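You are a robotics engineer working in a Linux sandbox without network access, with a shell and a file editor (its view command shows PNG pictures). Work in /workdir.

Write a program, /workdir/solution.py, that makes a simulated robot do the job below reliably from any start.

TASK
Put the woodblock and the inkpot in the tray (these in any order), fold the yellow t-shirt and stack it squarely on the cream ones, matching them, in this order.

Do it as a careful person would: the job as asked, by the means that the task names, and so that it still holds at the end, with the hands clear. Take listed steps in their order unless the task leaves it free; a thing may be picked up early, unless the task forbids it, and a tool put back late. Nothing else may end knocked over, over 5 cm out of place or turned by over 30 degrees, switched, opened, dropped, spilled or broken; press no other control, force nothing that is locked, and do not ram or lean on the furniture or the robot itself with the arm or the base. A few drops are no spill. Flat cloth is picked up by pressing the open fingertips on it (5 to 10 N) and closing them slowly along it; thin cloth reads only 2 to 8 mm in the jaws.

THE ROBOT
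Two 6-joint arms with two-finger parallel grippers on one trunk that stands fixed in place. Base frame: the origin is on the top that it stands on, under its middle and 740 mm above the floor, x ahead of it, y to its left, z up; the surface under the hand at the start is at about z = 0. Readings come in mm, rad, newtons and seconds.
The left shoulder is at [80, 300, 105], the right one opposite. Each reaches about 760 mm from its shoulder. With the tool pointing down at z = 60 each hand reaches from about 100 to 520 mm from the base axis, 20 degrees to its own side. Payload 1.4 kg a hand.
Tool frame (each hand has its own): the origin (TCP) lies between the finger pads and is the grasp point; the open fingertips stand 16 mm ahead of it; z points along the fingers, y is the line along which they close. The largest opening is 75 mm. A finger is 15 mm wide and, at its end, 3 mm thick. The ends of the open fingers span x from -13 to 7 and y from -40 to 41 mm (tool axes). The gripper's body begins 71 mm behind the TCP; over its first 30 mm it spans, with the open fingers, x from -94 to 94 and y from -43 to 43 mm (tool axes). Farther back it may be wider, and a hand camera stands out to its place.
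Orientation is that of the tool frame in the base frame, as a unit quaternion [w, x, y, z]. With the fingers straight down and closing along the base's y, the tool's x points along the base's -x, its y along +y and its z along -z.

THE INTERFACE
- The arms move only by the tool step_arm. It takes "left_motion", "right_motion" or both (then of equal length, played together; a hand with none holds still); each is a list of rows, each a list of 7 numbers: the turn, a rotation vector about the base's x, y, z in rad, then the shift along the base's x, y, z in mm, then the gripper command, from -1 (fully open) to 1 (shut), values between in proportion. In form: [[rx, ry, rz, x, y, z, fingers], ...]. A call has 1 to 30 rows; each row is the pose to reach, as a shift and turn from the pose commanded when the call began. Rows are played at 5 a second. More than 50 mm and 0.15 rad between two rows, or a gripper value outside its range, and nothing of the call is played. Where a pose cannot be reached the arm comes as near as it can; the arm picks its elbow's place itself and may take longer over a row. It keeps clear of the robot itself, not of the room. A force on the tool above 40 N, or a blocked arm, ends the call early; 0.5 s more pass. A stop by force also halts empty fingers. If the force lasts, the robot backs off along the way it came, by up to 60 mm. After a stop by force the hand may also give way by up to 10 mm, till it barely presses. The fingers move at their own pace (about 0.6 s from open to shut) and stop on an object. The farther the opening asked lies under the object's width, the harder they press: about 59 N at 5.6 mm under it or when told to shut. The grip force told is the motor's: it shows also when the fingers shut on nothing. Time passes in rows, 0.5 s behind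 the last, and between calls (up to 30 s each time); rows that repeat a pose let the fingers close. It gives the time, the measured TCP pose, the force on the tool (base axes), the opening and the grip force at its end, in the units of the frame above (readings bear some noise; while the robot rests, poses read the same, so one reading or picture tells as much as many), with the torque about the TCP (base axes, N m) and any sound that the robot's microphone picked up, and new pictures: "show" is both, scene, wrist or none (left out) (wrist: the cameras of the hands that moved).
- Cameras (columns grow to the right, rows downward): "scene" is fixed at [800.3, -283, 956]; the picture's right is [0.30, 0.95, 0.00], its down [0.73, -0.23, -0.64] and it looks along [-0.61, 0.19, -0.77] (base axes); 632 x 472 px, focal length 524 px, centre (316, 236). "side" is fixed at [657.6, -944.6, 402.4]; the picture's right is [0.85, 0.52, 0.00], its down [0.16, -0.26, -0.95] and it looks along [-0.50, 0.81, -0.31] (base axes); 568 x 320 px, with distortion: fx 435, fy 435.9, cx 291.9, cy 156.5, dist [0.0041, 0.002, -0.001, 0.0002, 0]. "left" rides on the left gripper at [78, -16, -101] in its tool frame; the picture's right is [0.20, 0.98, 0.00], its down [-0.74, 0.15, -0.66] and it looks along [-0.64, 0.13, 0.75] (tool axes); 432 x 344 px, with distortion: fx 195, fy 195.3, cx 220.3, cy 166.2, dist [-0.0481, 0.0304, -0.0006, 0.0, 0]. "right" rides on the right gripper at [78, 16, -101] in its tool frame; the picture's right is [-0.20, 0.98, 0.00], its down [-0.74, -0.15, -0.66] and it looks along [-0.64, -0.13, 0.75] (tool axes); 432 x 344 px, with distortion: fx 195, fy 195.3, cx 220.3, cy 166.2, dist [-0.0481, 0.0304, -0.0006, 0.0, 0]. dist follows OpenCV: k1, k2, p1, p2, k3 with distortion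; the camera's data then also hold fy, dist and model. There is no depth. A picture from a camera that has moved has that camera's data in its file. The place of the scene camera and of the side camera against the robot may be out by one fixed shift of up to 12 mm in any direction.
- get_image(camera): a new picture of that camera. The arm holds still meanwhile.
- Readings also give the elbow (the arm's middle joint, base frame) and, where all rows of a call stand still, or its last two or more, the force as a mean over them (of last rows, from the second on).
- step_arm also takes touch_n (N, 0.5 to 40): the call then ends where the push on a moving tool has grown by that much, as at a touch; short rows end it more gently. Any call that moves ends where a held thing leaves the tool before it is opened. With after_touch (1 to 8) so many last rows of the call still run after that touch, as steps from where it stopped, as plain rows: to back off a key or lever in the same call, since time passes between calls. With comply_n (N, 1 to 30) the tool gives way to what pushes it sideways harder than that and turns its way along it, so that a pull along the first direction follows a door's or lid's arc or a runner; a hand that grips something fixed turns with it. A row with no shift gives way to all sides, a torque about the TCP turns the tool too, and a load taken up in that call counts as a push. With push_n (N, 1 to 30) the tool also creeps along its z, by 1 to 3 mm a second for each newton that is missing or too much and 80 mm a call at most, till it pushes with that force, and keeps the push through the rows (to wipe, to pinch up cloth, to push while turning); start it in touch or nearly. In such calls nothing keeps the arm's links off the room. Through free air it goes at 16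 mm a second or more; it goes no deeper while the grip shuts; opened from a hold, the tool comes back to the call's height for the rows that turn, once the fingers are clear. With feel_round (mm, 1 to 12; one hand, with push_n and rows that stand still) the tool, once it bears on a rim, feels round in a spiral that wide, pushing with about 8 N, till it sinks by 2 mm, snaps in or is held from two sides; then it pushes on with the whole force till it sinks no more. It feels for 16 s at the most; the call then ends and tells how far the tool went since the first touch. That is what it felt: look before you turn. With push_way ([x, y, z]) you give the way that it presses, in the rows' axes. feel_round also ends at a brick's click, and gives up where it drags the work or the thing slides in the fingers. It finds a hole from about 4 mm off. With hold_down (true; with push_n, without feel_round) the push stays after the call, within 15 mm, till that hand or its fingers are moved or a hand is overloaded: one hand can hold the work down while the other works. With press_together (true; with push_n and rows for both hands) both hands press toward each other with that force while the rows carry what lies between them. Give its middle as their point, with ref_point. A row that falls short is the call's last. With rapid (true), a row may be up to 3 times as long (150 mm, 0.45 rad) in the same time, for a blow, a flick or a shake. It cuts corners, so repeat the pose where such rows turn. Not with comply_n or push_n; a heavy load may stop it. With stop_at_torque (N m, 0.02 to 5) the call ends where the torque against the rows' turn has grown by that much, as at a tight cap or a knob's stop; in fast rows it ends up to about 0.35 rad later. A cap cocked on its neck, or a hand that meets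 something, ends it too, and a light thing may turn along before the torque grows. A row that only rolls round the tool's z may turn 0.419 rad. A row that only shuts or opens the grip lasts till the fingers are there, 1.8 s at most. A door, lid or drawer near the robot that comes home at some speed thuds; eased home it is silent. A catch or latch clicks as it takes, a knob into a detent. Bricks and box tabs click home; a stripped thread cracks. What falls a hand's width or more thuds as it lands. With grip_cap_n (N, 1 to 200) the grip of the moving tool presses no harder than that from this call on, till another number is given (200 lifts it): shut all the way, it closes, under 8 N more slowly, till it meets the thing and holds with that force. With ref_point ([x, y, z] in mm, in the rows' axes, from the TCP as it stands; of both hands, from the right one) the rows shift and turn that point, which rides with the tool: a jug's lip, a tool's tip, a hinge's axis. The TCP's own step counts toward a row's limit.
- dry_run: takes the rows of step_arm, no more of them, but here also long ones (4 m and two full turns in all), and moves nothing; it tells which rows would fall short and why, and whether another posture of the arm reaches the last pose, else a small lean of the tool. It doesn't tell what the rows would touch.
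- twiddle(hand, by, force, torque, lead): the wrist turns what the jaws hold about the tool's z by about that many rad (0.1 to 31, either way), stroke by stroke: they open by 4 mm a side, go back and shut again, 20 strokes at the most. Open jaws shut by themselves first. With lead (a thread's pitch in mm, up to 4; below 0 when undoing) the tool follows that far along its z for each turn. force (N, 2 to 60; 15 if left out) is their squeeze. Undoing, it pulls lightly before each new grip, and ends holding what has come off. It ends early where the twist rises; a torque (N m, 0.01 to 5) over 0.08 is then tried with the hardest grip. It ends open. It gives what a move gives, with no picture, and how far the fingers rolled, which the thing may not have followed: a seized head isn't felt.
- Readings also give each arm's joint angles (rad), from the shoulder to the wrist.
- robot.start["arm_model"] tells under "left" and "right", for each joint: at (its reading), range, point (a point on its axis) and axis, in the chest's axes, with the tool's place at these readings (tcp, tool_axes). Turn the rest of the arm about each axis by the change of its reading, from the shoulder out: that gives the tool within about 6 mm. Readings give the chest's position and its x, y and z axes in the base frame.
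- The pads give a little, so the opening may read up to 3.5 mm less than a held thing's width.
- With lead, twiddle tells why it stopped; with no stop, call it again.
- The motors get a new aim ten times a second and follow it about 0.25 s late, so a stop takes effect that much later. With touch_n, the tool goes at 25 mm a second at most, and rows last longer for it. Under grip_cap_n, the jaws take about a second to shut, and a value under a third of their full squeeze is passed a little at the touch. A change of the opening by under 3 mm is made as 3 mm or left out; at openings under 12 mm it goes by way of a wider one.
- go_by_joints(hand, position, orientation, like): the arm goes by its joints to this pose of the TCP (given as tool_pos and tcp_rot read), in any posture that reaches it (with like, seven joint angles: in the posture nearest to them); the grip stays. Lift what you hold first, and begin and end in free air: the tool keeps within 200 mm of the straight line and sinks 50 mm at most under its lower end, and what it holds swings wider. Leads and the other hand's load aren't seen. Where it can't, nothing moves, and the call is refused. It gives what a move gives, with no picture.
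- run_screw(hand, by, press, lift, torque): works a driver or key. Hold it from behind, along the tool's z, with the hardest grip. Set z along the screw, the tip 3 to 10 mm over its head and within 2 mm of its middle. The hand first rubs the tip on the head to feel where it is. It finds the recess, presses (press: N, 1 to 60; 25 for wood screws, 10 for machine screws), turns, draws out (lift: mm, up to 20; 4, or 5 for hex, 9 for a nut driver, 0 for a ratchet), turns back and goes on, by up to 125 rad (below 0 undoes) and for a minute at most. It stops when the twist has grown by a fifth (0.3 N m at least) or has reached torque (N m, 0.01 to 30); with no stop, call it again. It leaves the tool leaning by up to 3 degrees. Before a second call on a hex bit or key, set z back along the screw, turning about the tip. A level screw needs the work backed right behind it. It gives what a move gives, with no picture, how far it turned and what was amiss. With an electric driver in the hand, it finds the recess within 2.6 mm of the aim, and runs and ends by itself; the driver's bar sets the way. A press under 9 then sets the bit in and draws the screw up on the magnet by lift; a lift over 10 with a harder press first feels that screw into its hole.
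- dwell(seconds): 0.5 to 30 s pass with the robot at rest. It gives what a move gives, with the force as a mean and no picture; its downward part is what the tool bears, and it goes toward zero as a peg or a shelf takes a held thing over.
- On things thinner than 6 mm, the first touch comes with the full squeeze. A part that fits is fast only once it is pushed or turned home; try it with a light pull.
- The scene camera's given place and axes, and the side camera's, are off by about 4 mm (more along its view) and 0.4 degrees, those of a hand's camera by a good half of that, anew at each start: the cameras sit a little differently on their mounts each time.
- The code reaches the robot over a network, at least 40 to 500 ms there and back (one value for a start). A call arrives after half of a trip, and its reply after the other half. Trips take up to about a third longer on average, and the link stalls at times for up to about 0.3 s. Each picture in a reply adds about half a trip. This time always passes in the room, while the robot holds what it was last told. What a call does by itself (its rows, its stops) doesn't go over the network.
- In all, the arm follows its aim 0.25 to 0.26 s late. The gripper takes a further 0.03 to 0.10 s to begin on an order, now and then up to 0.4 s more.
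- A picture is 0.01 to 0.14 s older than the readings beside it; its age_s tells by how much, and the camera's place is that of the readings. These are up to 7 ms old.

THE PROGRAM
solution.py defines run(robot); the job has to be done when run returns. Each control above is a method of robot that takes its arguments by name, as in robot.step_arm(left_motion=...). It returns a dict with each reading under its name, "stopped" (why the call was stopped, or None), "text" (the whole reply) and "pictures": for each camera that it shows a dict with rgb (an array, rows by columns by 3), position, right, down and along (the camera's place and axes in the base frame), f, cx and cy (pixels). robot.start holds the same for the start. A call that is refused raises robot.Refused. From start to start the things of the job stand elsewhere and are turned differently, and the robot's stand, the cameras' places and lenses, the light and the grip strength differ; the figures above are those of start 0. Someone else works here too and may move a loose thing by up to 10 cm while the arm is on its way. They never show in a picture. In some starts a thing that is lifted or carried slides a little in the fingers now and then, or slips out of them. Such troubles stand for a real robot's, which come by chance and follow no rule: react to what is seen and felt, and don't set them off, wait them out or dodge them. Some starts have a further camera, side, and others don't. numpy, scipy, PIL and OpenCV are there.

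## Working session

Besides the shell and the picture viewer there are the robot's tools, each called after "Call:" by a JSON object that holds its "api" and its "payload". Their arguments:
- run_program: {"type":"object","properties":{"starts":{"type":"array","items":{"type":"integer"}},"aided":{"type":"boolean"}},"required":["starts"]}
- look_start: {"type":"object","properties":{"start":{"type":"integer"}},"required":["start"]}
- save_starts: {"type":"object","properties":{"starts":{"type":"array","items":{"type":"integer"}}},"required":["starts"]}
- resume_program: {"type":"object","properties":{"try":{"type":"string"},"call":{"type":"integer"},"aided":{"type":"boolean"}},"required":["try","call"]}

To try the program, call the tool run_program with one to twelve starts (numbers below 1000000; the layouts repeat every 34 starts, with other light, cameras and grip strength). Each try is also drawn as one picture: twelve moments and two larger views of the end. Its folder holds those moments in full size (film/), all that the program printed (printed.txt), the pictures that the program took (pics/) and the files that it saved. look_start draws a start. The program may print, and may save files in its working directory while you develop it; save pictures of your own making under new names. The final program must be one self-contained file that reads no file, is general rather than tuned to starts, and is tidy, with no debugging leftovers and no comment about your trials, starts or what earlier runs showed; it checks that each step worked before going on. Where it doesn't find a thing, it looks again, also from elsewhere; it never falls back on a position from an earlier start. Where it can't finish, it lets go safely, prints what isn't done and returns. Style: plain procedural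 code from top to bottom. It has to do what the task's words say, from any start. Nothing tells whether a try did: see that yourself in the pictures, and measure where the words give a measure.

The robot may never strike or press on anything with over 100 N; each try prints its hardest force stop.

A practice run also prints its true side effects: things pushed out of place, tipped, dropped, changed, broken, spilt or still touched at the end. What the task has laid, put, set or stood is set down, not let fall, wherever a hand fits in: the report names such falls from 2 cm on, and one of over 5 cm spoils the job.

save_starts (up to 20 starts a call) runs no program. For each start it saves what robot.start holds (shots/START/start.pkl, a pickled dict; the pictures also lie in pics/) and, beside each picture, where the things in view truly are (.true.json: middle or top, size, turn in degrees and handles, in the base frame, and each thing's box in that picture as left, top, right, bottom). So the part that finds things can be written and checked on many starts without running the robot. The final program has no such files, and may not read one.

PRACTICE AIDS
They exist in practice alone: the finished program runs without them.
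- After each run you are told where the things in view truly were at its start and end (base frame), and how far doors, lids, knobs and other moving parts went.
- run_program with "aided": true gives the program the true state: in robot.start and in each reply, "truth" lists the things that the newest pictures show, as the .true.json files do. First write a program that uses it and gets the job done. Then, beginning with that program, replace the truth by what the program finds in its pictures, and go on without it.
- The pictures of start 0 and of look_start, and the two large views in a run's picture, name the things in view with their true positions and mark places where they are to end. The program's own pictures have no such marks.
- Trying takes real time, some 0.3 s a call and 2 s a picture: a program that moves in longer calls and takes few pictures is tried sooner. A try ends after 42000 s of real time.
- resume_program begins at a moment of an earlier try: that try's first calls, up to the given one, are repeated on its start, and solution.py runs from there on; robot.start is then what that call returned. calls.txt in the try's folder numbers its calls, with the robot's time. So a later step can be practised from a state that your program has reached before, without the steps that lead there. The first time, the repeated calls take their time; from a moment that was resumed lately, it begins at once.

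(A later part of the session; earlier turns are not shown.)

Call:
{"api": "run_program", "payload": {"starts": [282,291,280,283,301,273,278,288,281,292,298,274], "aided": true}}

```text
start 282: the program ran to its end; ended at 307 s after 109 calls; force stops 0; side effects: none; picture: runs/020_start282/film.png
truly, at the start (base frame, mm): woodblock middle [496.0, 589.0, 10.0], turned -72.0 degrees; tray top [230.0, 336.0, 10.0], turned 98.0 degrees; inkpot middle [377.0, 566.0, 20.0], turned -113.0 degrees; yellow t-shirt middle [346.0, -192.0, 32.0], its own corners (two of the hem, then the upper outer ends) [[423.0, -173.0, 1.0], [353.0, -194.0, 1.0], [279.0, -103.0, 1.0], [413.0, -258.0, 1.0]], the middle of its top edge [259.0, -185.0, 5.0], 20% lying open; tray middle [230.0, 336.0, 17.0], turned 98.0 degrees; label feeder middle [239.0, 965.0, 38.0], turned 90.0 degrees; address label middle [265.0, 965.0, 75.0], turned 90.0 degrees; stock board middle [358.0, 354.0, 3.0], turned 98.0 degrees; purple block middle [400.0, 905.0, 12.0], turned -178.0 degrees; folded cream t-shirt middle [421.0, 364.0, 37.0], turned 98.0 degrees; folded cream t-shirt middle [412.0, 356.0, 16.0], turned 97.0 degrees
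truly, at the end (base frame, mm): woodblock middle [261.0, 413.0, 20.0], turned -112.0 degrees; tray top [260.0, 377.0, 10.0], turned 77.0 degrees; inkpot middle [244.0, 340.0, 30.0], turned -161.0 degrees; yellow t-shirt middle [468.0, 325.0, 59.0], its own corners (two of the hem, then the upper outer ends) [[385.0, 329.0, 49.0], [415.0, 302.0, 63.0], [447.0, 315.0, 63.0], [466.0, 346.0, 48.0]], the middle of its top edge [356.0, 367.0, 52.0], 29% lying open; tray middle [260.0, 377.0, 17.0], turned 77.0 degrees; stock board middle [390.0, 362.0, 3.0], turned 76.0 degrees; folded cream t-shirt middle [451.0, 347.0, 37.0], turned 77.0 degrees; folded cream t-shirt middle [445.0, 351.0, 16.0], turned 76.0 degrees

start 291: the program ran to its end; ended at 202 s after 92 calls; force stops 0; side effects: none; picture: runs/020_start291/film.png
truly, at the start (base frame, mm): woodblock middle [524.0, 440.0, 10.0], turned -121.0 degrees; tray top [218.0, 206.0, 10.0], turned 85.0 degrees; inkpot middle [429.0, 446.0, 20.0], turned -101.0 degrees; yellow t-shirt middle [312.0, -372.0, 32.0], its own corners (two of the hem, then the upper outer ends) [[391.0, -367.0, 1.0], [319.0, -376.0, 1.0], [262.0, -274.0, 1.0], [368.0, -449.0, 1.0]], the middle of its top edge [228.0, -351.0, 5.0], 21% lying open; purple block middle [400.0, 805.0, 12.0], turned -178.0 degrees; address label middle [265.0, 865.0, 75.0], turned 90.0 degrees; label feeder middle [239.0, 865.0, 38.0], turned 90.0 degrees; tray middle [218.0, 206.0, 17.0], turned 85.0 degrees; stock board middle [347.0, 194.0, 3.0], turned 85.0 degrees; folded cream t-shirt middle [410.0, 190.0, 37.0], turned 85.0 degrees; folded cream t-shirt middle [403.0, 194.0, 16.0], turned 84.0 degrees
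truly, at the end (base frame, mm): woodblock middle [274.0, 256.0, 20.0], turned 171.0 degrees; tray top [256.0, 221.0, 10.0], turned 70.0 degrees; inkpot middle [243.0, 181.0, 30.0], turned -152.0 degrees; yellow t-shirt middle [480.0, 150.0, 58.0], its own corners (two of the hem, then the upper outer ends) [[382.0, 170.0, 49.0], [468.0, 111.0, 64.0], [459.0, 131.0, 66.0], [518.0, 188.0, 49.0]], the middle of its top edge [360.0, 186.0, 51.0], 29% lying open; tray middle [256.0, 221.0, 17.0], turned 70.0 degrees; stock board middle [378.0, 175.0, 3.0], turned 70.0 degrees; folded cream t-shirt middle [438.0, 155.0, 37.0], turned 69.0 degrees; folded cream t-shirt middle [433.0, 156.0, 16.0], turned 69.0 degrees
STOP take_side.let_go None ['right hand out of reach, approached as far as the arm can: row 4 (row 4: the arm would meet the other arm; short by 6.0 ']
STOP take_side.let_go None ['right hand out of reach, approached as far as the arm can: row 4 (row 4: the arm would meet the other arm; short by 6.0 ']
Stopped: the shirt is not neat: its edges are not those of the pile. Not done: fold and stack the shirt.

start 280: the program ran to its end; ended at 224 s after 99 calls; force stops 0; side effects: none; picture: runs/020_start280/film.png
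truly, at the start (base frame, mm): woodblock middle [487.0, 557.0, 10.0], turned -61.0 degrees; tray top [260.0, 307.0, 10.0], turned 90.0 degrees; inkpot middle [375.0, 519.0, 20.0], turned -121.0 degrees; yellow t-shirt middle [277.0, -207.0, 32.0], its own corners (two of the hem, then the upper outer ends) [[356.0, -217.0, 1.0], [283.0, -212.0, 1.0], [248.0, -100.0, 1.0], [316.0, -293.0, 1.0]], the middle of its top edge [200.0, -168.0, 5.0], 21% lying open; tray middle [260.0, 307.0, 17.0], turned 90.0 degrees; address label middle [265.0, 965.0, 75.0], turned 90.0 degrees; label feeder middle [239.0, 965.0, 38.0], turned 90.0 degrees; purple block middle [400.0, 905.0, 12.0], turned -178.0 degrees; stock board middle [389.0, 307.0, 3.0], turned 90.0 degrees; folded cream t-shirt middle [453.0, 308.0, 37.0], turned 90.0 degrees; folded cream t-shirt middle [446.0, 307.0, 16.0], turned 89.0 degrees
truly, at the end (base frame, mm): woodblock middle [283.0, 363.0, 20.0], turned -106.0 degrees; tray top [275.0, 329.0, 10.0], turned 76.0 degrees; inkpot middle [259.0, 291.0, 30.0], turned -168.0 degrees; yellow t-shirt middle [480.0, 275.0, 62.0], its own corners (two of the hem, then the upper outer ends) [[404.0, 303.0, 49.0], [426.0, 269.0, 60.0], [448.0, 254.0, 60.0], [488.0, 300.0, 49.0]], the middle of its top edge [363.0, 309.0, 51.0], 27% lying open; tray middle [275.0, 329.0, 17.0], turned 76.0 degrees; stock board middle [403.0, 305.0, 3.0], turned 76.0 degrees; folded cream t-shirt middle [466.0, 291.0, 37.0], turned 76.0 degrees; folded cream t-shirt middle [459.0, 295.0, 16.0], turned 75.0 degrees

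start 283: the program ran to its end; ended at 186 s after 79 calls; force stops 0; side effects: none; picture: runs/020_start283/film.png
truly, at the start (base frame, mm): woodblock middle [469.0, 356.0, 10.0], turned -86.0 degrees; tray top [221.0, 102.0, 10.0], turned 103.0 degrees; inkpot middle [405.0, 384.0, 20.0], turned -80.0 degrees; yellow t-shirt middle [277.0, -409.0, 32.0], its own corners (two of the hem, then the upper outer ends) [[356.0, -404.0, 1.0], [284.0, -413.0, 1.0], [227.0, -311.0, 1.0], [332.0, -486.0, 1.0]], the middle of its top edge [193.0, -387.0, 5.0], 21% lying open; folded cream t-shirt middle [409.0, 147.0, 37.0], turned 103.0 degrees; folded cream t-shirt middle [401.0, 139.0, 16.0], turned 102.0 degrees; stock board middle [348.0, 131.0, 3.0], turned 103.0 degrees; tray middle [221.0, 102.0, 17.0], turned 103.0 degrees
truly, at the end (base frame, mm): woodblock middle [260.0, 160.0, 20.0], turned 173.0 degrees; tray top [254.0, 125.0, 10.0], turned 81.0 degrees; inkpot middle [247.0, 84.0, 30.0], turned -101.0 degrees; yellow t-shirt middle [463.0, 94.0, 61.0], its own corners (two of the hem, then the upper outer ends) [[348.0, 87.0, 49.0], [425.0, 52.0, 61.0], [426.0, 71.0, 58.0], [491.0, 120.0, 49.0]], the middle of its top edge [352.0, 103.0, 57.0], 26% lying open; tray middle [254.0, 125.0, 17.0], turned 81.0 degrees; stock board middle [383.0, 108.0, 3.0], turned 81.0 degrees; address label middle [265.0, 765.0, 75.0], turned 90.0 degrees; purple block middle [400.0, 705.0, 12.0], turned -178.0 degrees; folded cream t-shirt middle [446.0, 100.0, 37.0], turned 81.0 degrees; folded cream t-shirt middle [439.0, 107.0, 16.0], turned 81.0 degrees; label feeder middle [239.0, 765.0, 38.0], turned 90.0 degrees
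STOP stow.set_down stopped in row 10 (left hand): the held thing left the tool; the commanded pose is now the measured one []

start 301: the program ran to its end; ended at 277 s after 118 calls; force stops 0; side effects: none; picture: runs/020_start301/film.png
truly, at the start (base frame, mm): woodblock middle [465.0, 569.0, 10.0], turned -88.0 degrees; tray top [270.0, 366.0, 10.0], turned 92.0 degrees; inkpot middle [375.0, 552.0, 20.0], turned -92.0 degrees; yellow t-shirt middle [346.0, -286.0, 32.0], its own corners (two of the hem, then the upper outer ends) [[422.0, -264.0, 1.0], [353.0, -288.0, 1.0], [277.0, -200.0, 1.0], [416.0, -349.0, 1.0]], the middle of its top edge [260.0, -282.0, 5.0], 21% lying open; tray middle [270.0, 366.0, 17.0], turned 92.0 degrees; stock board middle [400.0, 371.0, 3.0], turned 92.0 degrees; address label middle [265.0, 965.0, 75.0], turned 90.0 degrees; label feeder middle [239.0, 965.0, 38.0], turned 90.0 degrees; purple block middle [400.0, 905.0, 12.0], turned -178.0 degrees; folded cream t-shirt middle [463.0, 376.0, 37.0], turned 93.0 degrees; folded cream t-shirt middle [453.0, 372.0, 16.0], turned 92.0 degrees
truly, at the end (base frame, mm): woodblock middle [265.0, 423.0, 20.0], turned 175.0 degrees; tray top [269.0, 383.0, 10.0], turned 85.0 degrees; inkpot middle [265.0, 349.0, 30.0], turned -158.0 degrees; yellow t-shirt middle [491.0, 368.0, 58.0], its own corners (two of the hem, then the upper outer ends) [[439.0, 376.0, 53.0], [453.0, 368.0, 63.0], [442.0, 330.0, 55.0], [486.0, 407.0, 54.0]], the middle of its top edge [354.0, 387.0, 49.0], 32% lying open; tray middle [269.0, 383.0, 17.0], turned 85.0 degrees; stock board middle [400.0, 378.0, 3.0], turned 85.0 degrees; folded cream t-shirt middle [467.0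, 386.0, 37.0], turned 84.0 degrees; folded cream t-shirt middle [456.0, 378.0, 16.0], turned 84.0 degrees

start 273: the program ran to its end; ended at 234 s after 95 calls; force stops 0; side effects: none; picture: runs/020_start273/film.png
truly, at the start (base frame, mm): woodblock middle [525.0, 487.0, 10.0], turned -99.0 degrees; tray top [247.0, 291.0, 10.0], turned 71.0 degrees; inkpot middle [369.0, 470.0, 20.0], turned -79.0 degrees; yellow t-shirt middle [354.0, -316.0, 32.0], its own corners (two of the hem, then the upper outer ends) [[433.0, -307.0, 1.0], [361.0, -319.0, 1.0], [300.0, -219.0, 1.0], [413.0, -390.0, 1.0]], the middle of its top edge [270.0, -297.0, 5.0], 20% lying open; address label middle [265.0, 915.0, 75.0], turned 90.0 degrees; purple block middle [400.0, 855.0, 12.0], turned -178.0 degrees; label feeder middle [239.0, 915.0, 38.0], turned 90.0 degrees; tray middle [247.0, 291.0, 17.0], turned 71.0 degrees; stock board middle [370.0, 249.0, 3.0], turned 71.0 degrees; folded cream t-shirt middle [431.0, 231.0, 37.0], turned 72.0 degrees; folded cream t-shirt middle [425.0, 232.0, 16.0], turned 71.0 degrees
truly, at the end (base frame, mm): woodblock middle [255.0, 341.0, 20.0], turned 161.0 degrees; tray top [250.0, 298.0, 10.0], turned 74.0 degrees; inkpot middle [235.0, 259.0, 30.0], turned -129.0 degrees; yellow t-shirt middle [450.0, 249.0, 59.0], its own corners (two of the hem, then the upper outer ends) [[348.0, 257.0, 49.0], [380.0, 259.0, 49.0], [450.0, 209.0, 59.0], [435.0, 274.0, 49.0]], the middle of its top edge [350.0, 294.0, 52.0], 28% lying open; tray middle [250.0, 298.0, 17.0], turned 74.0 degrees; stock board middle [378.0, 270.0, 3.0], turned 74.0 degrees; folded cream t-shirt middle [440.0, 254.0, 37.0], turned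 74.0 degrees; folded cream t-shirt middle [433.0, 257.0, 16.0], turned 73.0 degrees
truly, parts that move: door lever turns from 0 (shut) to 40 (open) degrees: -0 at the start, -0 to -0 on the way, -0 at the end

start 278: the program ran to its end; ended at 144 s after 63 calls; force stops 0; side effects: none; picture: runs/020_start278/film.png
truly, at the start (base frame, mm): woodblock middle [462.0, 216.0, 10.0], turned -93.0 degrees; tray top [172.0, 13.0, 10.0], turned 78.0 degrees; inkpot middle [306.0, 204.0, 20.0], turned -97.0 degrees; yellow t-shirt middle [183.0, -599.0, 32.0], its own corners (two of the hem, then the upper outer ends) [[258.0, -624.0, 1.0], [187.0, -605.0, 1.0], [175.0, -488.0, 1.0], [204.0, -691.0, 1.0]], the middle of its top edge [114.0, -546.0, 5.0], 21% lying open; purple block middle [350.0, 555.0, 12.0], turned -178.0 degrees; folded cream t-shirt middle [362.0, -27.0, 37.0], turned 78.0 degrees; folded cream t-shirt middle [355.0, -22.0, 16.0], turned 77.0 degrees; stock board middle [299.0, -15.0, 3.0], turned 78.0 degrees; tray middle [172.0, 13.0, 17.0], turned 78.0 degrees; label feeder middle [189.0, 615.0, 38.0], turned 90.0 degrees
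truly, at the end (base frame, mm): woodblock middle [182.0, 51.0, 20.0], turned -12.0 degrees; tray top [173.0, 12.0, 10.0], turned 78.0 degrees; inkpot middle [164.0, -27.0, 30.0], turned -96.0 degrees; yellow t-shirt middle [377.0, -39.0, 58.0], its own corners (two of the hem, then the upper outer ends) [[295.0, -39.0, 49.0], [291.0, 1.0, 51.0], [359.0, -58.0, 58.0], [377.0, -8.0, 49.0]], the middle of its top edge [266.0, -4.0, 49.0], 29% lying open; folded cream t-shirt middle [363.0, -28.0, 37.0], turned 78.0 degrees; stock board middle [300.0, -16.0, 3.0], turned 78.0 degrees; folded cream t-shirt middle [356.0, -23.0, 16.0], turned 77.0 degrees; tray middle [173.0, 12.0, 17.0], turned 78.0 degrees
Stopped: the shirt is not neat: it is not square. Not done: fold and stack the shirt.

start 288: the program ran to its end; ended at 143 s after 65 calls; force stops 0; side effects: none; picture: runs/020_start288/film.png
truly, at the start (base frame, mm): woodblock middle [475.0, 235.0, 10.0], turned -87.0 degrees; tray top [177.0, -2.0, 10.0], turned 84.0 degrees; inkpot middle [342.0, 230.0, 20.0], turned -72.0 degrees; yellow t-shirt middle [239.0, -659.0, 32.0], its own corners (two of the hem, then the upper outer ends) [[318.0, -655.0, 1.0], [246.0, -663.0, 1.0], [190.0, -560.0, 1.0], [293.0, -737.0, 1.0]], the middle of its top edge [155.0, -636.0, 5.0], 21% lying open; purple block middle [350.0, 555.0, 12.0], turned -178.0 degrees; folded cream t-shirt middle [370.0, -19.0, 37.0], turned 85.0 degrees; folded cream t-shirt middle [363.0, -16.0, 16.0], turned 84.0 degrees; stock board middle [307.0, -15.0, 3.0], turned 84.0 degrees; address label middle [215.0, 615.0, 75.0], turned 90.0 degrees; tray middle [177.0, -2.0, 17.0], turned 84.0 degrees; label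 feeder middle [189.0, 615.0, 38.0], turned 90.0 degrees
truly, at the end (base frame, mm): woodblock middle [183.0, 41.0, 20.0], turned -4.0 degrees; tray top [178.0, -3.0, 10.0], turned 84.0 degrees; inkpot middle [178.0, -37.0, 30.0], turned -61.0 degrees; yellow t-shirt middle [384.0, -22.0, 60.0], its own corners (two of the hem, then the upper outer ends) [[300.0, -14.0, 49.0], [318.0, -3.0, 49.0], [376.0, -16.0, 65.0], [373.0, 8.0, 49.0]], the middle of its top edge [263.0, -25.0, 49.0], 29% lying open; folded cream t-shirt middle [371.0, -19.0, 37.0], turned 84.0 degrees; stock board middle [307.0, -15.0, 3.0], turned 84.0 degrees; folded cream t-shirt middle [363.0, -16.0, 16.0], turned 84.0 degrees; tray middle [178.0, -3.0, 17.0], turned 84.0 degrees

start 281: the program ran to its end; ended at 155 s after 67 calls; force stops 0; side effects: none; picture: runs/020_start281/film.png
truly, at the start (base frame, mm): woodblock middle [424.0, 279.0, 10.0], turned -105.0 degrees; tray top [147.0, 53.0, 10.0], turned 97.0 degrees; inkpot middle [286.0, 262.0, 20.0], turned -96.0 degrees; yellow t-shirt middle [160.0, -522.0, 32.0], its own corners (two of the hem, then the upper outer ends) [[235.0, -546.0, 1.0], [165.0, -528.0, 1.0], [150.0, -412.0, 1.0], [182.0, -613.0, 1.0]], the middle of its top edge [90.0, -470.0, 5.0], 20% lying open; folded cream t-shirt middle [339.0, 78.0, 37.0], turned 97.0 degrees; folded cream t-shirt middle [330.0, 71.0, 16.0], turned 96.0 degrees; stock board middle [276.0, 68.0, 3.0], turned 97.0 degrees; purple block middle [300.0, 605.0, 12.0], turned -178.0 degrees; tray middle [147.0, 53.0, 17.0], turned 97.0 degrees; address label middle [165.0, 665.0, 75.0], turned 90.0 degrees
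truly, at the end (base frame, mm): woodblock middle [145.0, 83.0, 20.0], turned -174.0 degrees; tray top [147.0, 53.0, 10.0], turned 96.0 degrees; inkpot middle [152.0, 11.0, 30.0], turned -85.0 degrees; yellow t-shirt middle [367.0, 76.0, 57.0], its own corners (two of the hem, then the upper outer ends) [[451.0, 46.0, 48.0], [441.0, 68.0, 56.0], [317.0, 33.0, 52.0], [307.0, -11.0, 49.0]], the middle of its top edge [346.0, 97.0, 67.0], 32% lying open; folded cream t-shirt middle [339.0, 76.0, 37.0], turned 96.0 degrees; stock board middle [277.0, 68.0, 3.0], turned 96.0 degrees; folded cream t-shirt middle [330.0, 70.0, 16.0], turned 95.0 degrees; tray middle [147.0, 53.0, 17.0], turned 96.0 degrees
Stopped: the shirt is not neat: its edges are not those of the pile. Not done: fold and stack the shirt.

start 292: the program ran to its end; ended at 146 s after 70 calls; force stops 0; side effects: none; picture: runs/020_start292/film.png
truly, at the start (base frame, mm): woodblock middle [398.0, 214.0, 10.0], turned -75.0 degrees; tray top [170.0, -15.0, 10.0], turned 88.0 degrees; inkpot middle [322.0, 236.0, 20.0], turned -108.0 degrees; yellow t-shirt middle [225.0, -648.0, 32.0], its own corners (two of the hem, then the upper outer ends) [[304.0, -653.0, 1.0], [231.0, -652.0, 1.0], [188.0, -544.0, 1.0], [270.0, -731.0, 1.0]], the middle of its top edge [145.0, -615.0, 5.0], 20% lying open; purple block middle [350.0, 555.0, 12.0], turned -178.0 degrees; folded cream t-shirt middle [364.0, -21.0, 37.0], turned 88.0 degrees; folded cream t-shirt middle [357.0, -20.0, 16.0], turned 87.0 degrees; stock board middle [300.0, -20.0, 3.0], turned 88.0 degrees; address label middle [215.0, 615.0, 75.0], turned 90.0 degrees; tray middle [170.0, -15.0, 17.0], turned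 88.0 degrees; label feeder middle [189.0, 615.0, 38.0], turned 90.0 degrees
truly, at the end (base frame, mm): woodblock middle [174.0, 23.0, 20.0], turned -2.0 degrees; tray top [171.0, -15.0, 10.0], turned 87.0 degrees; inkpot middle [169.0, -52.0, 30.0], turned -94.0 degrees; yellow t-shirt middle [382.0, -28.0, 63.0], its own corners (two of the hem, then the upper outer ends) [[330.0, 13.0, 49.0], [313.0, -4.0, 65.0], [364.0, -63.0, 70.0], [343.0, -12.0, 48.0]], the middle of its top edge [264.0, -15.0, 49.0], 26% lying open; folded cream t-shirt middle [365.0, -21.0, 37.0], turned 87.0 degrees; stock board middle [301.0, -20.0, 3.0], turned 87.0 degrees; folded cream t-shirt middle [357.0, -20.0, 16.0], turned 87.0 degrees; tray middle [171.0, -15.0, 17.0], turned 87.0 degrees

start 298: the program ran to its end; ended at 141 s after 61 calls; force stops 0; side effects: none; picture: runs/020_start298/film.png
truly, at the start (base frame, mm): woodblock middle [473.0, 271.0, 10.0], turned -121.0 degrees; tray top [194.0, 71.0, 10.0], turned 86.0 degrees; inkpot middle [348.0, 332.0, 20.0], turned -77.0 degrees; yellow t-shirt middle [285.0, -526.0, 32.0], its own corners (two of the hem, then the upper outer ends) [[364.0, -532.0, 1.0], [291.0, -530.0, 1.0], [249.0, -421.0, 1.0], [329.0, -609.0, 1.0]], the middle of its top edge [205.0, -493.0, 5.0], 21% lying open; folded cream t-shirt middle [387.0, 58.0, 37.0], turned 86.0 degrees; folded cream t-shirt middle [380.0, 61.0, 16.0], turned 85.0 degrees; stock board middle [324.0, 61.0, 3.0], turned 86.0 degrees; tray middle [194.0, 71.0, 17.0], turned 86.0 degrees; purple block middle [350.0, 655.0, 12.0], turned -178.0 degrees
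truly, at the end (base frame, mm): woodblock middle [197.0, 101.0, 20.0], turned 176.0 degrees; tray top [194.0, 71.0, 10.0], turned 86.0 degrees; inkpot middle [190.0, 27.0, 30.0], turned -87.0 degrees; yellow t-shirt middle [411.0, 54.0, 60.0], its own corners (two of the hem, then the upper outer ends) [[311.0, 45.0, 49.0], [337.0, 73.0, 52.0], [432.0, 69.0, 55.0], [427.0, 51.0, 49.0]], the middle of its top edge [306.0, 53.0, 64.0], 30% lying open; folded cream t-shirt middle [388.0, 58.0, 37.0], turned 86.0 degrees; stock board middle [324.0, 61.0, 3.0], turned 86.0 degrees; folded cream t-shirt middle [381.0, 61.0, 16.0], turned 85.0 degrees; tray middle [194.0, 71.0, 17.0], turned 86.0 degrees

start 274: the program ran to its end; ended at 179 s after 68 calls; force stops 0; side effects: none; picture: runs/020_start274/film.png
truly, at the start (base frame, mm): woodblock middle [435.0, 218.0, 10.0], turned -82.0 degrees; tray top [208.0, 39.0, 10.0], turned 90.0 degrees; inkpot middle [345.0, 228.0, 20.0], turned -68.0 degrees; yellow t-shirt middle [174.0, -576.0, 32.0], its own corners (two of the hem, then the upper outer ends) [[251.0, -596.0, 1.0], [180.0, -582.0, 1.0], [158.0, -467.0, 1.0], [203.0, -666.0, 1.0]], the middle of its top edge [102.0, -529.0, 5.0], 20% lying open; folded cream t-shirt middle [401.0, 40.0, 37.0], turned 90.0 degrees; folded cream t-shirt middle [394.0, 39.0, 16.0], turned 89.0 degrees; purple block middle [350.0, 555.0, 12.0], turned -178.0 degrees; stock board middle [338.0, 38.0, 3.0], turned 90.0 degrees; tray middle [208.0, 39.0, 17.0], turned 90.0 degrees; address label middle [215.0, 615.0, 75.0], turned 90.0 degrees; label feeder middle [189.0, 615.0, 38.0], turned 90.0 degrees
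truly, at the end (base frame, mm): woodblock middle [209.0, 73.0, 20.0], turned 1.0 degrees; tray top [208.0, 39.0, 10.0], turned 89.0 degrees; inkpot middle [209.0, -6.0, 30.0], turned -52.0 degrees; yellow t-shirt middle [416.0, 31.0, 58.0], its own corners (two of the hem, then the upper outer ends) [[340.0, 25.0, 49.0], [354.0, 39.0, 55.0], [366.0, -4.0, 61.0], [410.0, 53.0, 48.0]], the middle of its top edge [297.0, 28.0, 49.0], 29% lying open; folded cream t-shirt middle [402.0, 40.0, 37.0], turned 89.0 degrees; stock board middle [338.0, 38.0, 3.0], turned 89.0 degrees; folded cream t-shirt middle [394.0, 39.0, 16.0], turned 89.0 degrees; tray middle [208.0, 39.0, 17.0], turned 89.0 degrees
```

```bash
cd /workdir; cat dev/fin.py | head -40; python dev/fin.py 20 282 291 280 283 301 273 278 288 281 292 298 274
```

```text
"""fin.py run ids(:k): scene crop, side crop, two wrist views of the finished stack"""
import sys;sys.path.insert(0,'/workdir/dev')
from ctx import *
run=int(sys.argv[1]);ims=[];labs=[]
for spec in sys.argv[2:]:
    i,k=map(int,(spec+':0').split(':')[:2]);L=util.log(run,i);P=[*util.things(i)['cream1']['centre'][:2],55]
    ends=[n for n,e in enumerate(L) if any(x[0]=='end' for x in e.get('notes',[]))];n=ends[k]
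    sc=max(m for m in range(n+1) if 'scene' in L[m]['r']['cams']);ims.append(util.crop(pic(run,i,L,sc,'scene'),P,360,400));labs.append('%d'%i)
    if 'side' in L[n]['r']['cams']: ims.append(util.crop(pic(run,i,L,n,'side'),P,360,400))
    else: ims.append(np.zeros((400,400,3),np.uint8))
    labs.append('')
    for m in [m for m in range(n+1,len(L)) if 'left' in L[m]['r']['cams']][:2]:
        ims.append(pic(run,i,L,m,'left')['rgb'][...,::-1].copy());labs.append(L[m]['tag'])
mont(ims,'/workdir/pics/m.png',4,400,labs)
```

View /workdir/pics/m.png

```text
read_image /workdir/pics/m.png failed: ret.returncode=1, ret.stderr=b'convert: the picture is 1600x4800 pixels; each side may be at most 4096\n'
```

```bash
cd /workdir; cat dev/t10.py; cat dev/t22.py; python dev/t22.py 20 282 291 280 283 301 273 278 288 281 292 298 274
```

```text
"""per start: after the drag, hang, halved (with the pinch points), side hang, laid"""
import sys;sys.path.insert(0,'/workdir/dev')
from t9 import *
ims=[];labs=[]
for spec in sys.argv[2:]:
    i,k=map(int,(spec+':0').split(':')[:2]);L=util.log(run,i);T0=None
    n=[n for n,e in enumerate(L) if any(x[0]=='lengths' for x in e.get('notes',[]))][k];col=[x for x in L[n]['notes'] if x[0]=='lengths'][0][2]
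    hov=max(m for m in range(n) if L[m]['tag']=='take_shoulders.hover');c1=[x for e in L[:hov] for x in e.get('notes',[]) if x[0]=='collar1'][-1][2]
    lift=min(m for m in range(hov,n) if L[m]['tag'] in('lay_down.carry','halve.carry'));at(g,run,i,lift-1);tips=[tip_of(h) for h in HANDS]
    at(g,run,i,max(m for m in range(hov) if 'scene' in L[m]['r']['cams']));im,px=top(look('scene'),placed(c1,90,0),220,4);line(im,px,c1,(0,0,255))
    for t in tips: cv2.circle(im,tuple(px(t)),3,(255,0,255),-1)
    ims.append(im);labs.append(str(i))
    at(g,run,i,lift);P=(tip_of('left')+tip_of('right'))/2-[0,0,200];ims.append(util.crop(now['pictures']['scene'],P,560,N));labs.append('')
    f=min([m for m in range(n,len(L)) if L[m]['tag']=='fold_sides.carry'] or [len(L)-1]);at(g,run,i,f-1);tips=[tip_of(h) for h in HANDS];w=[now[h+'_grip_width'] for h in HANDS]
    at(g,run,i,n);im,px=top(look('scene'),placed(col,110,0),220,tips[0][2]+5);line(im,px,col,(0,0,255))
    for t in tips: cv2.circle(im,tuple(px(t)),3,(255,0,255),-1)
    ims.append(im);labs.append('halved %.1f %.1f'%tuple(w))
    at(g,run,i,f);P=(tip_of('left')+tip_of('right'))/2-[0,0,160]
    ims.append(util.crop(now['pictures']['scene'],P,480,N) if 'scene' in now['pictures'] else im*0);labs.append('')
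    m=[m for m in range(f,len(L)) if 'scene' in L[m]['r']['cams'] and L[m]['tag'].startswith(('flaws','straighten'))]
    if m:
        T0=pose([x for e in L[:m[0]+1] for x in e['r'].get('truth') or [] if x['name'].startswith('folded') and x['centre'][2]>30][-1]);at(g,run,i,m[0]);im,px=top(look('scene'),T0,160,66);cv2.polylines(im,[px(np.array([placed(T0,*q) for q in SQUARE*[229,189]]))],True,(0,0,255),1)
    ims.append(im);labs.append('')
mont(ims,'/workdir/pics/m.png',5,320,labs)
"""halving by numbers: t22.py run ids"""
import sys;sys.path.insert(0,'/workdir/dev')
from ctx import *
g=prog();globals().update({k:v for k,v in g.items() if k not in('run',)})
np.set_printoptions(precision=0,suppress=True,linewidth=220)
run=int(sys.argv[1])
for i in map(int,sys.argv[2:]):
    L=util.log(run,i);N={x[0]:x for e in L for x in e.get('notes',[])};side=N['target'][3];T=N['target'][1]
    print(i,'side',side,'target',T)
    f=[m for m in range(len(L)) if L[m]['tag']=='halve.carry' and 'left_tool_pos' in L[m]['r']];f=f+[min(m for m in range(f[-1],len(L)) if 'scene' in L[m]['r']['cams'])]
    for m in f:
        at(g,run,i,m);y=util.yel(L[m])
        s='   '.join('%s %s z%.0f %s'%(h[0],in_frame(T,tip_of(h)),tip_of(h)[2]-48,np.array(attitude_of(h))-[T[2],0,0]) for h in HANDS) if m!=f[-1] else ''
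        if y and 'scene' in L[m]['r']['cams']: s+='  neck %s %.0f  hem %s'%(in_frame(T,y['neck']),y['neck'][2]-48,np.c_[in_frame(T,y['own_corners']),np.array(y['own_corners'])[:,2]-48][:2].ravel())
        print('    ',s)
282 side 1 target [294. 157.   6.]
     l [  6. 146.] z443 [-102.   -9.   73.]   r [-44. -93.] z434 [109.  29. -73.]  neck [-45.  38.] 441  hem [ 11. -69.  47.  24. 174.  71.]
     l [266. 113.] z187 [-101.   -7.   35.]   r [ 250. -127.] z191 [106.  -9. -61.]  neck [242.  -0.] 159  hem [ 62. -81. -46.  96. 148. -41.]
     l [ 59. 112.] z32 [-101.   -0.    1.]   r [  70. -127.] z24 [109.  29.  -1.]
       neck [17. -6.] 5  hem [ 60. -80. -47.  96. 148. -41.]
       neck [17. -6.] 5  hem [ 60. -80. -47.  96. 148. -41.]
291 side 1 target [250.  16.  -5.]
     l [  5. 132.] z425 [-97.  10.  71.]   r [-39. -80.] z435 [-56.   5.  73.]  neck [-36.  22.] 417  hem [ 56. -98.  44.  45. 162.  48.]
     l [266.  97.] z191 [-96.  -1.  45.]   r [ 255. -110.] z191 [-56.  19.  37.]  neck [238. -13.] 169  hem [ 42. -72. -40. 108. 130. -40.]
     l [56. 92.] z31 [-97.   5.   1.]   r [  66. -113.] z31 [-56.  -5.   1.]
       neck [ 22. -16.] 6  hem [ 41. -72. -40. 108. 130. -40.]
       neck [ 22. -16.] 6  hem [ 41. -72. -40. 108. 130. -40.]
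280 side 1 target [293. 173.  -9.]
     l [  4. 137.] z444 [ 71.  15. -73.]   r [-37. -82.] z440 [111.  54. -64.]  neck [-41.  35.] 442  hem [ 37. -27.  57.  24. 170.  56.]
     l [266.  99.] z186 [ 71.  10. -44.]   r [ 248. -114.] z185 [109.  -4. -55.]  neck [234.  -0.] 144  hem [ 78. -77. -45.  66. 139. -40.]
     l [58. 98.] z33 [71.  0. -1.]   r [  63. -116.] z25 [110.  20.  -0.]
       neck [14. -8.] 3  hem [ 78. -77. -45.  65. 149. -40.]
       neck [14. -8.] 3  hem [ 78. -77. -45.  65. 149. -40.]
283 side 1 target [288. -10.  11.]
     l [  6. 137.] z430 [-101.   18.   72.]   r [-37. -80.] z441 [-59.  19.  69.]  neck [-35.  28.] 417  hem [ 36. -97.  41.  53. 161.  51.]
     l [269. 101.] z193 [-98.   6.  46.]   r [ 249. -118.] z189 [-59.  25.  41.]  neck [238. -14.] 169  hem [ 40. -64. -31. 104. 140. -41.]
     l [ 60. 101.] z30 [-99.   5.   1.]   r [  67. -118.] z23 [-59.   4.   0.]
       neck [ 23. -15.] 6  hem [ 40. -64. -31. 104. 140. -40.]
       neck [ 23. -15.] 6  hem [ 40. -64. -31. 104. 140. -40.]
301 side 1 target [303.  76.  -6.]
     l [ 10. 143.] z435 [-101.   15.   68.]   r [-40. -95.] z439 [-61.  11.  73.]  neck [-48.  34.] 411  hem [  30. -113.   79.   34.   86.   56.]
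     l [265. 112.] z191 [-101.   -5.   45.]   r [ 250. -122.] z183 [-62.  19.  41.]  neck [232.   0.] 149  hem [  58. -103.  -46.   79.  138.  -12.]
     l [ 59. 109.] z32 [-101.   -0.    1.]   r [  67. -127.] z28 [-61.  -5.  -0.]
       neck [ 6. -6.] 1  hem [  53. -103.  -46.   79.  137.  -14.]
       neck [ 6. -6.] 1  hem [  53. -103.  -46.   79.  137.  -14.]
273 side 1 target [260.  62. -11.]
     l [  4. 141.] z435 [-99.  20.  67.]   r [-43. -91.] z437 [113.  43. -63.]  neck [-47.  39.] 447  hem [ 36. -48.  69.  47. 113.  42.]
     l [266. 110.] z191 [-99.  -1.  40.]   r [ 253. -125.] z184 [110.  -4. -46.]  neck [236.   6.] 157  hem [ 86. -73. -46.  56. 143. -13.]
     l [ 58. 107.] z29 [-99.  15.   1.]   r [  66. -126.] z30 [111.  10.  -1.]
       neck [15.  6.] 5  hem [ 86. -72. -46.  56. 143. -13.]
       neck [15.  6.] 5  hem [ 86. -72. -46.  56. 143. -13.]
278 side 1 target [226. -43. -11.]
     l [ 10. 147.] z432 [-100.    0.   73.]   r [ -8. -88.] z439 [-59. -18.  63.]  neck [-32.  37.] 418  hem [  52. -137.   64.   53.  126.   44.]
     l [263. 108.] z186 [-101.   -6.   50.]   r [ 255. -129.] z185 [-61.  15.  31.]  neck [236.  -0.] 164  hem [  76. -119.  -46.   47.  137.  -19.]
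     l [ 56. 112.] z32 [-100.    5.    0.]   r [  66. -123.] z29 [-60.   1.   0.]
       neck [17.  0.] 4  hem [  75. -119.  -46.   46.  137.  -19.]
       neck [17.  0.] 4  hem [  75. -119.  -46.   46.  137.  -19.]
288 side 1 target [239. -48.  -5.]
     l [  7. 151.] z434 [-97.  10.  73.]   r [-16. -93.] z445 [-57.   8.  74.]  neck [-42.  24.] 417  hem [  69. -113.   80.   23.  125.   56.]
     l [265. 119.] z188 [-97.  -0.  45.]   r [ 254. -137.] z183 [-57.  21.  29.]  neck [231.  -8.] 173  hem [  89. -115.  -46.   69.  145.  -18.]
     l [ 61. 116.] z32 [-97.   5.   1.]   r [  66. -135.] z26 [-57.   0.  -0.]
       neck [ 12. -13.] -2  hem [  89. -116.  -46.   70.  143.  -22.]
       neck [ 12. -13.] -2  hem [  89. -116.  -46.   70.  143.  -22.]
281 side 1 target [224.  10.   9.]
     l [ 39. 148.] z435 [-94.  29.  74.]   r [-42. -90.] z443 [-59.  19.  74.]  neck [ 5. 91.] 340  hem [ 61. -51. 126. 116.  77. 137.]
     l [266. 114.] z189 [-93.   5.  35.]   r [ 254. -133.] z185 [-59.  20.  35.]  neck [236.  63.] 87  hem [154. -30.   1. 195. 139. -12.]
     l [ 59. 112.] z31 [-94.   0.   1.]   r [  65. -130.] z26 [-58.   0.   0.]
       neck [141.  67.] 6  hem [154. -29.   1. 191. 140. -11.]
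       neck [141.  67.] 6  hem [154. -29.   1. 191. 140. -11.]
292 side 1 target [238. -70.  -1.]
     l [ 11. 148.] z435 [-104.   14.   73.]   r [ -4. -80.] z436 [-63.  14.  73.]  neck [-21.  48.] 383  hem [  69. -126.   89.   55.  132.   50.]
     l [265. 111.] z194 [-104.   -5.   45.]   r [ 250. -143.] z186 [-65.  16.  29.]  neck [232.  -1.] 166  hem [  72. -141.  -46.   63.  143.    1.]
     l [ 60. 114.] z28 [-104.    5.    1.]   r [  67. -125.] z31 [-64.  -0.   2.]
       neck [19.  7.] 1  hem [  72. -140.  -47.   62.  146.   -1.]
       neck [19.  7.] 1  hem [  72. -140.  -47.   62.  146.   -1.]
298 side 1 target [260.  22.  -3.]
     l [ 10. 145.] z439 [-100.   -0.   74.]   r [-40. -95.] z441 [-59.  10.  73.]  neck [-51.  34.] 423  hem [  13. -137.   68.   38.  144.   58.]
     l [265. 115.] z187 [-99.  -5.  45.]   r [ 251. -127.] z181 [-60.  15.  34.]  neck [229.  -4.] 162  hem [ 87. -93. -47.  58. 142. -11.]
     l [ 59. 111.] z32 [-100.   -0.    1.]   r [  66. -129.] z31 [-60.   0.   1.]
       neck [22. -9.] 6  hem [ 85. -85. -46.  58. 141. -13.]
       neck [22. -9.] 6  hem [ 85. -85. -46.  58. 141. -13.]
274 side 1 target [278.  -8.   1.]
     l [  8. 146.] z436 [-99.   9.  73.]   r [-44. -94.] z439 [-59.  25.  73.]  neck [-46.  37.] 390  hem [  36. -112.   74.   25.  142.   51.]
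     l [269. 116.] z190 [-98.   0.  46.]   r [ 254. -134.] z185 [-59.  25.  35.]  neck [237.  -2.] 143  hem [  64. -106.  -46.   66.  150.  -25.]
     l [ 55. 115.] z29 [-98.  -0.   1.]   r [  65. -129.] z29 [-58.  -0.   0.]
       neck [12. -3.] 1  hem [  63. -106.  -46.   66.  150.  -25.]
       neck [12. -3.] 1  hem [  63. -106.  -46.   66.  150.  -25.]
```

```bash
cd /workdir; python dev/t10.py 20 282 291 280 283 301 273; cp pics/m.png pics/m1.png; python dev/t10.py 20 278 288 281 292 298 274; cp pics/m.png pics/m2.png
```

```text
(no output)
```

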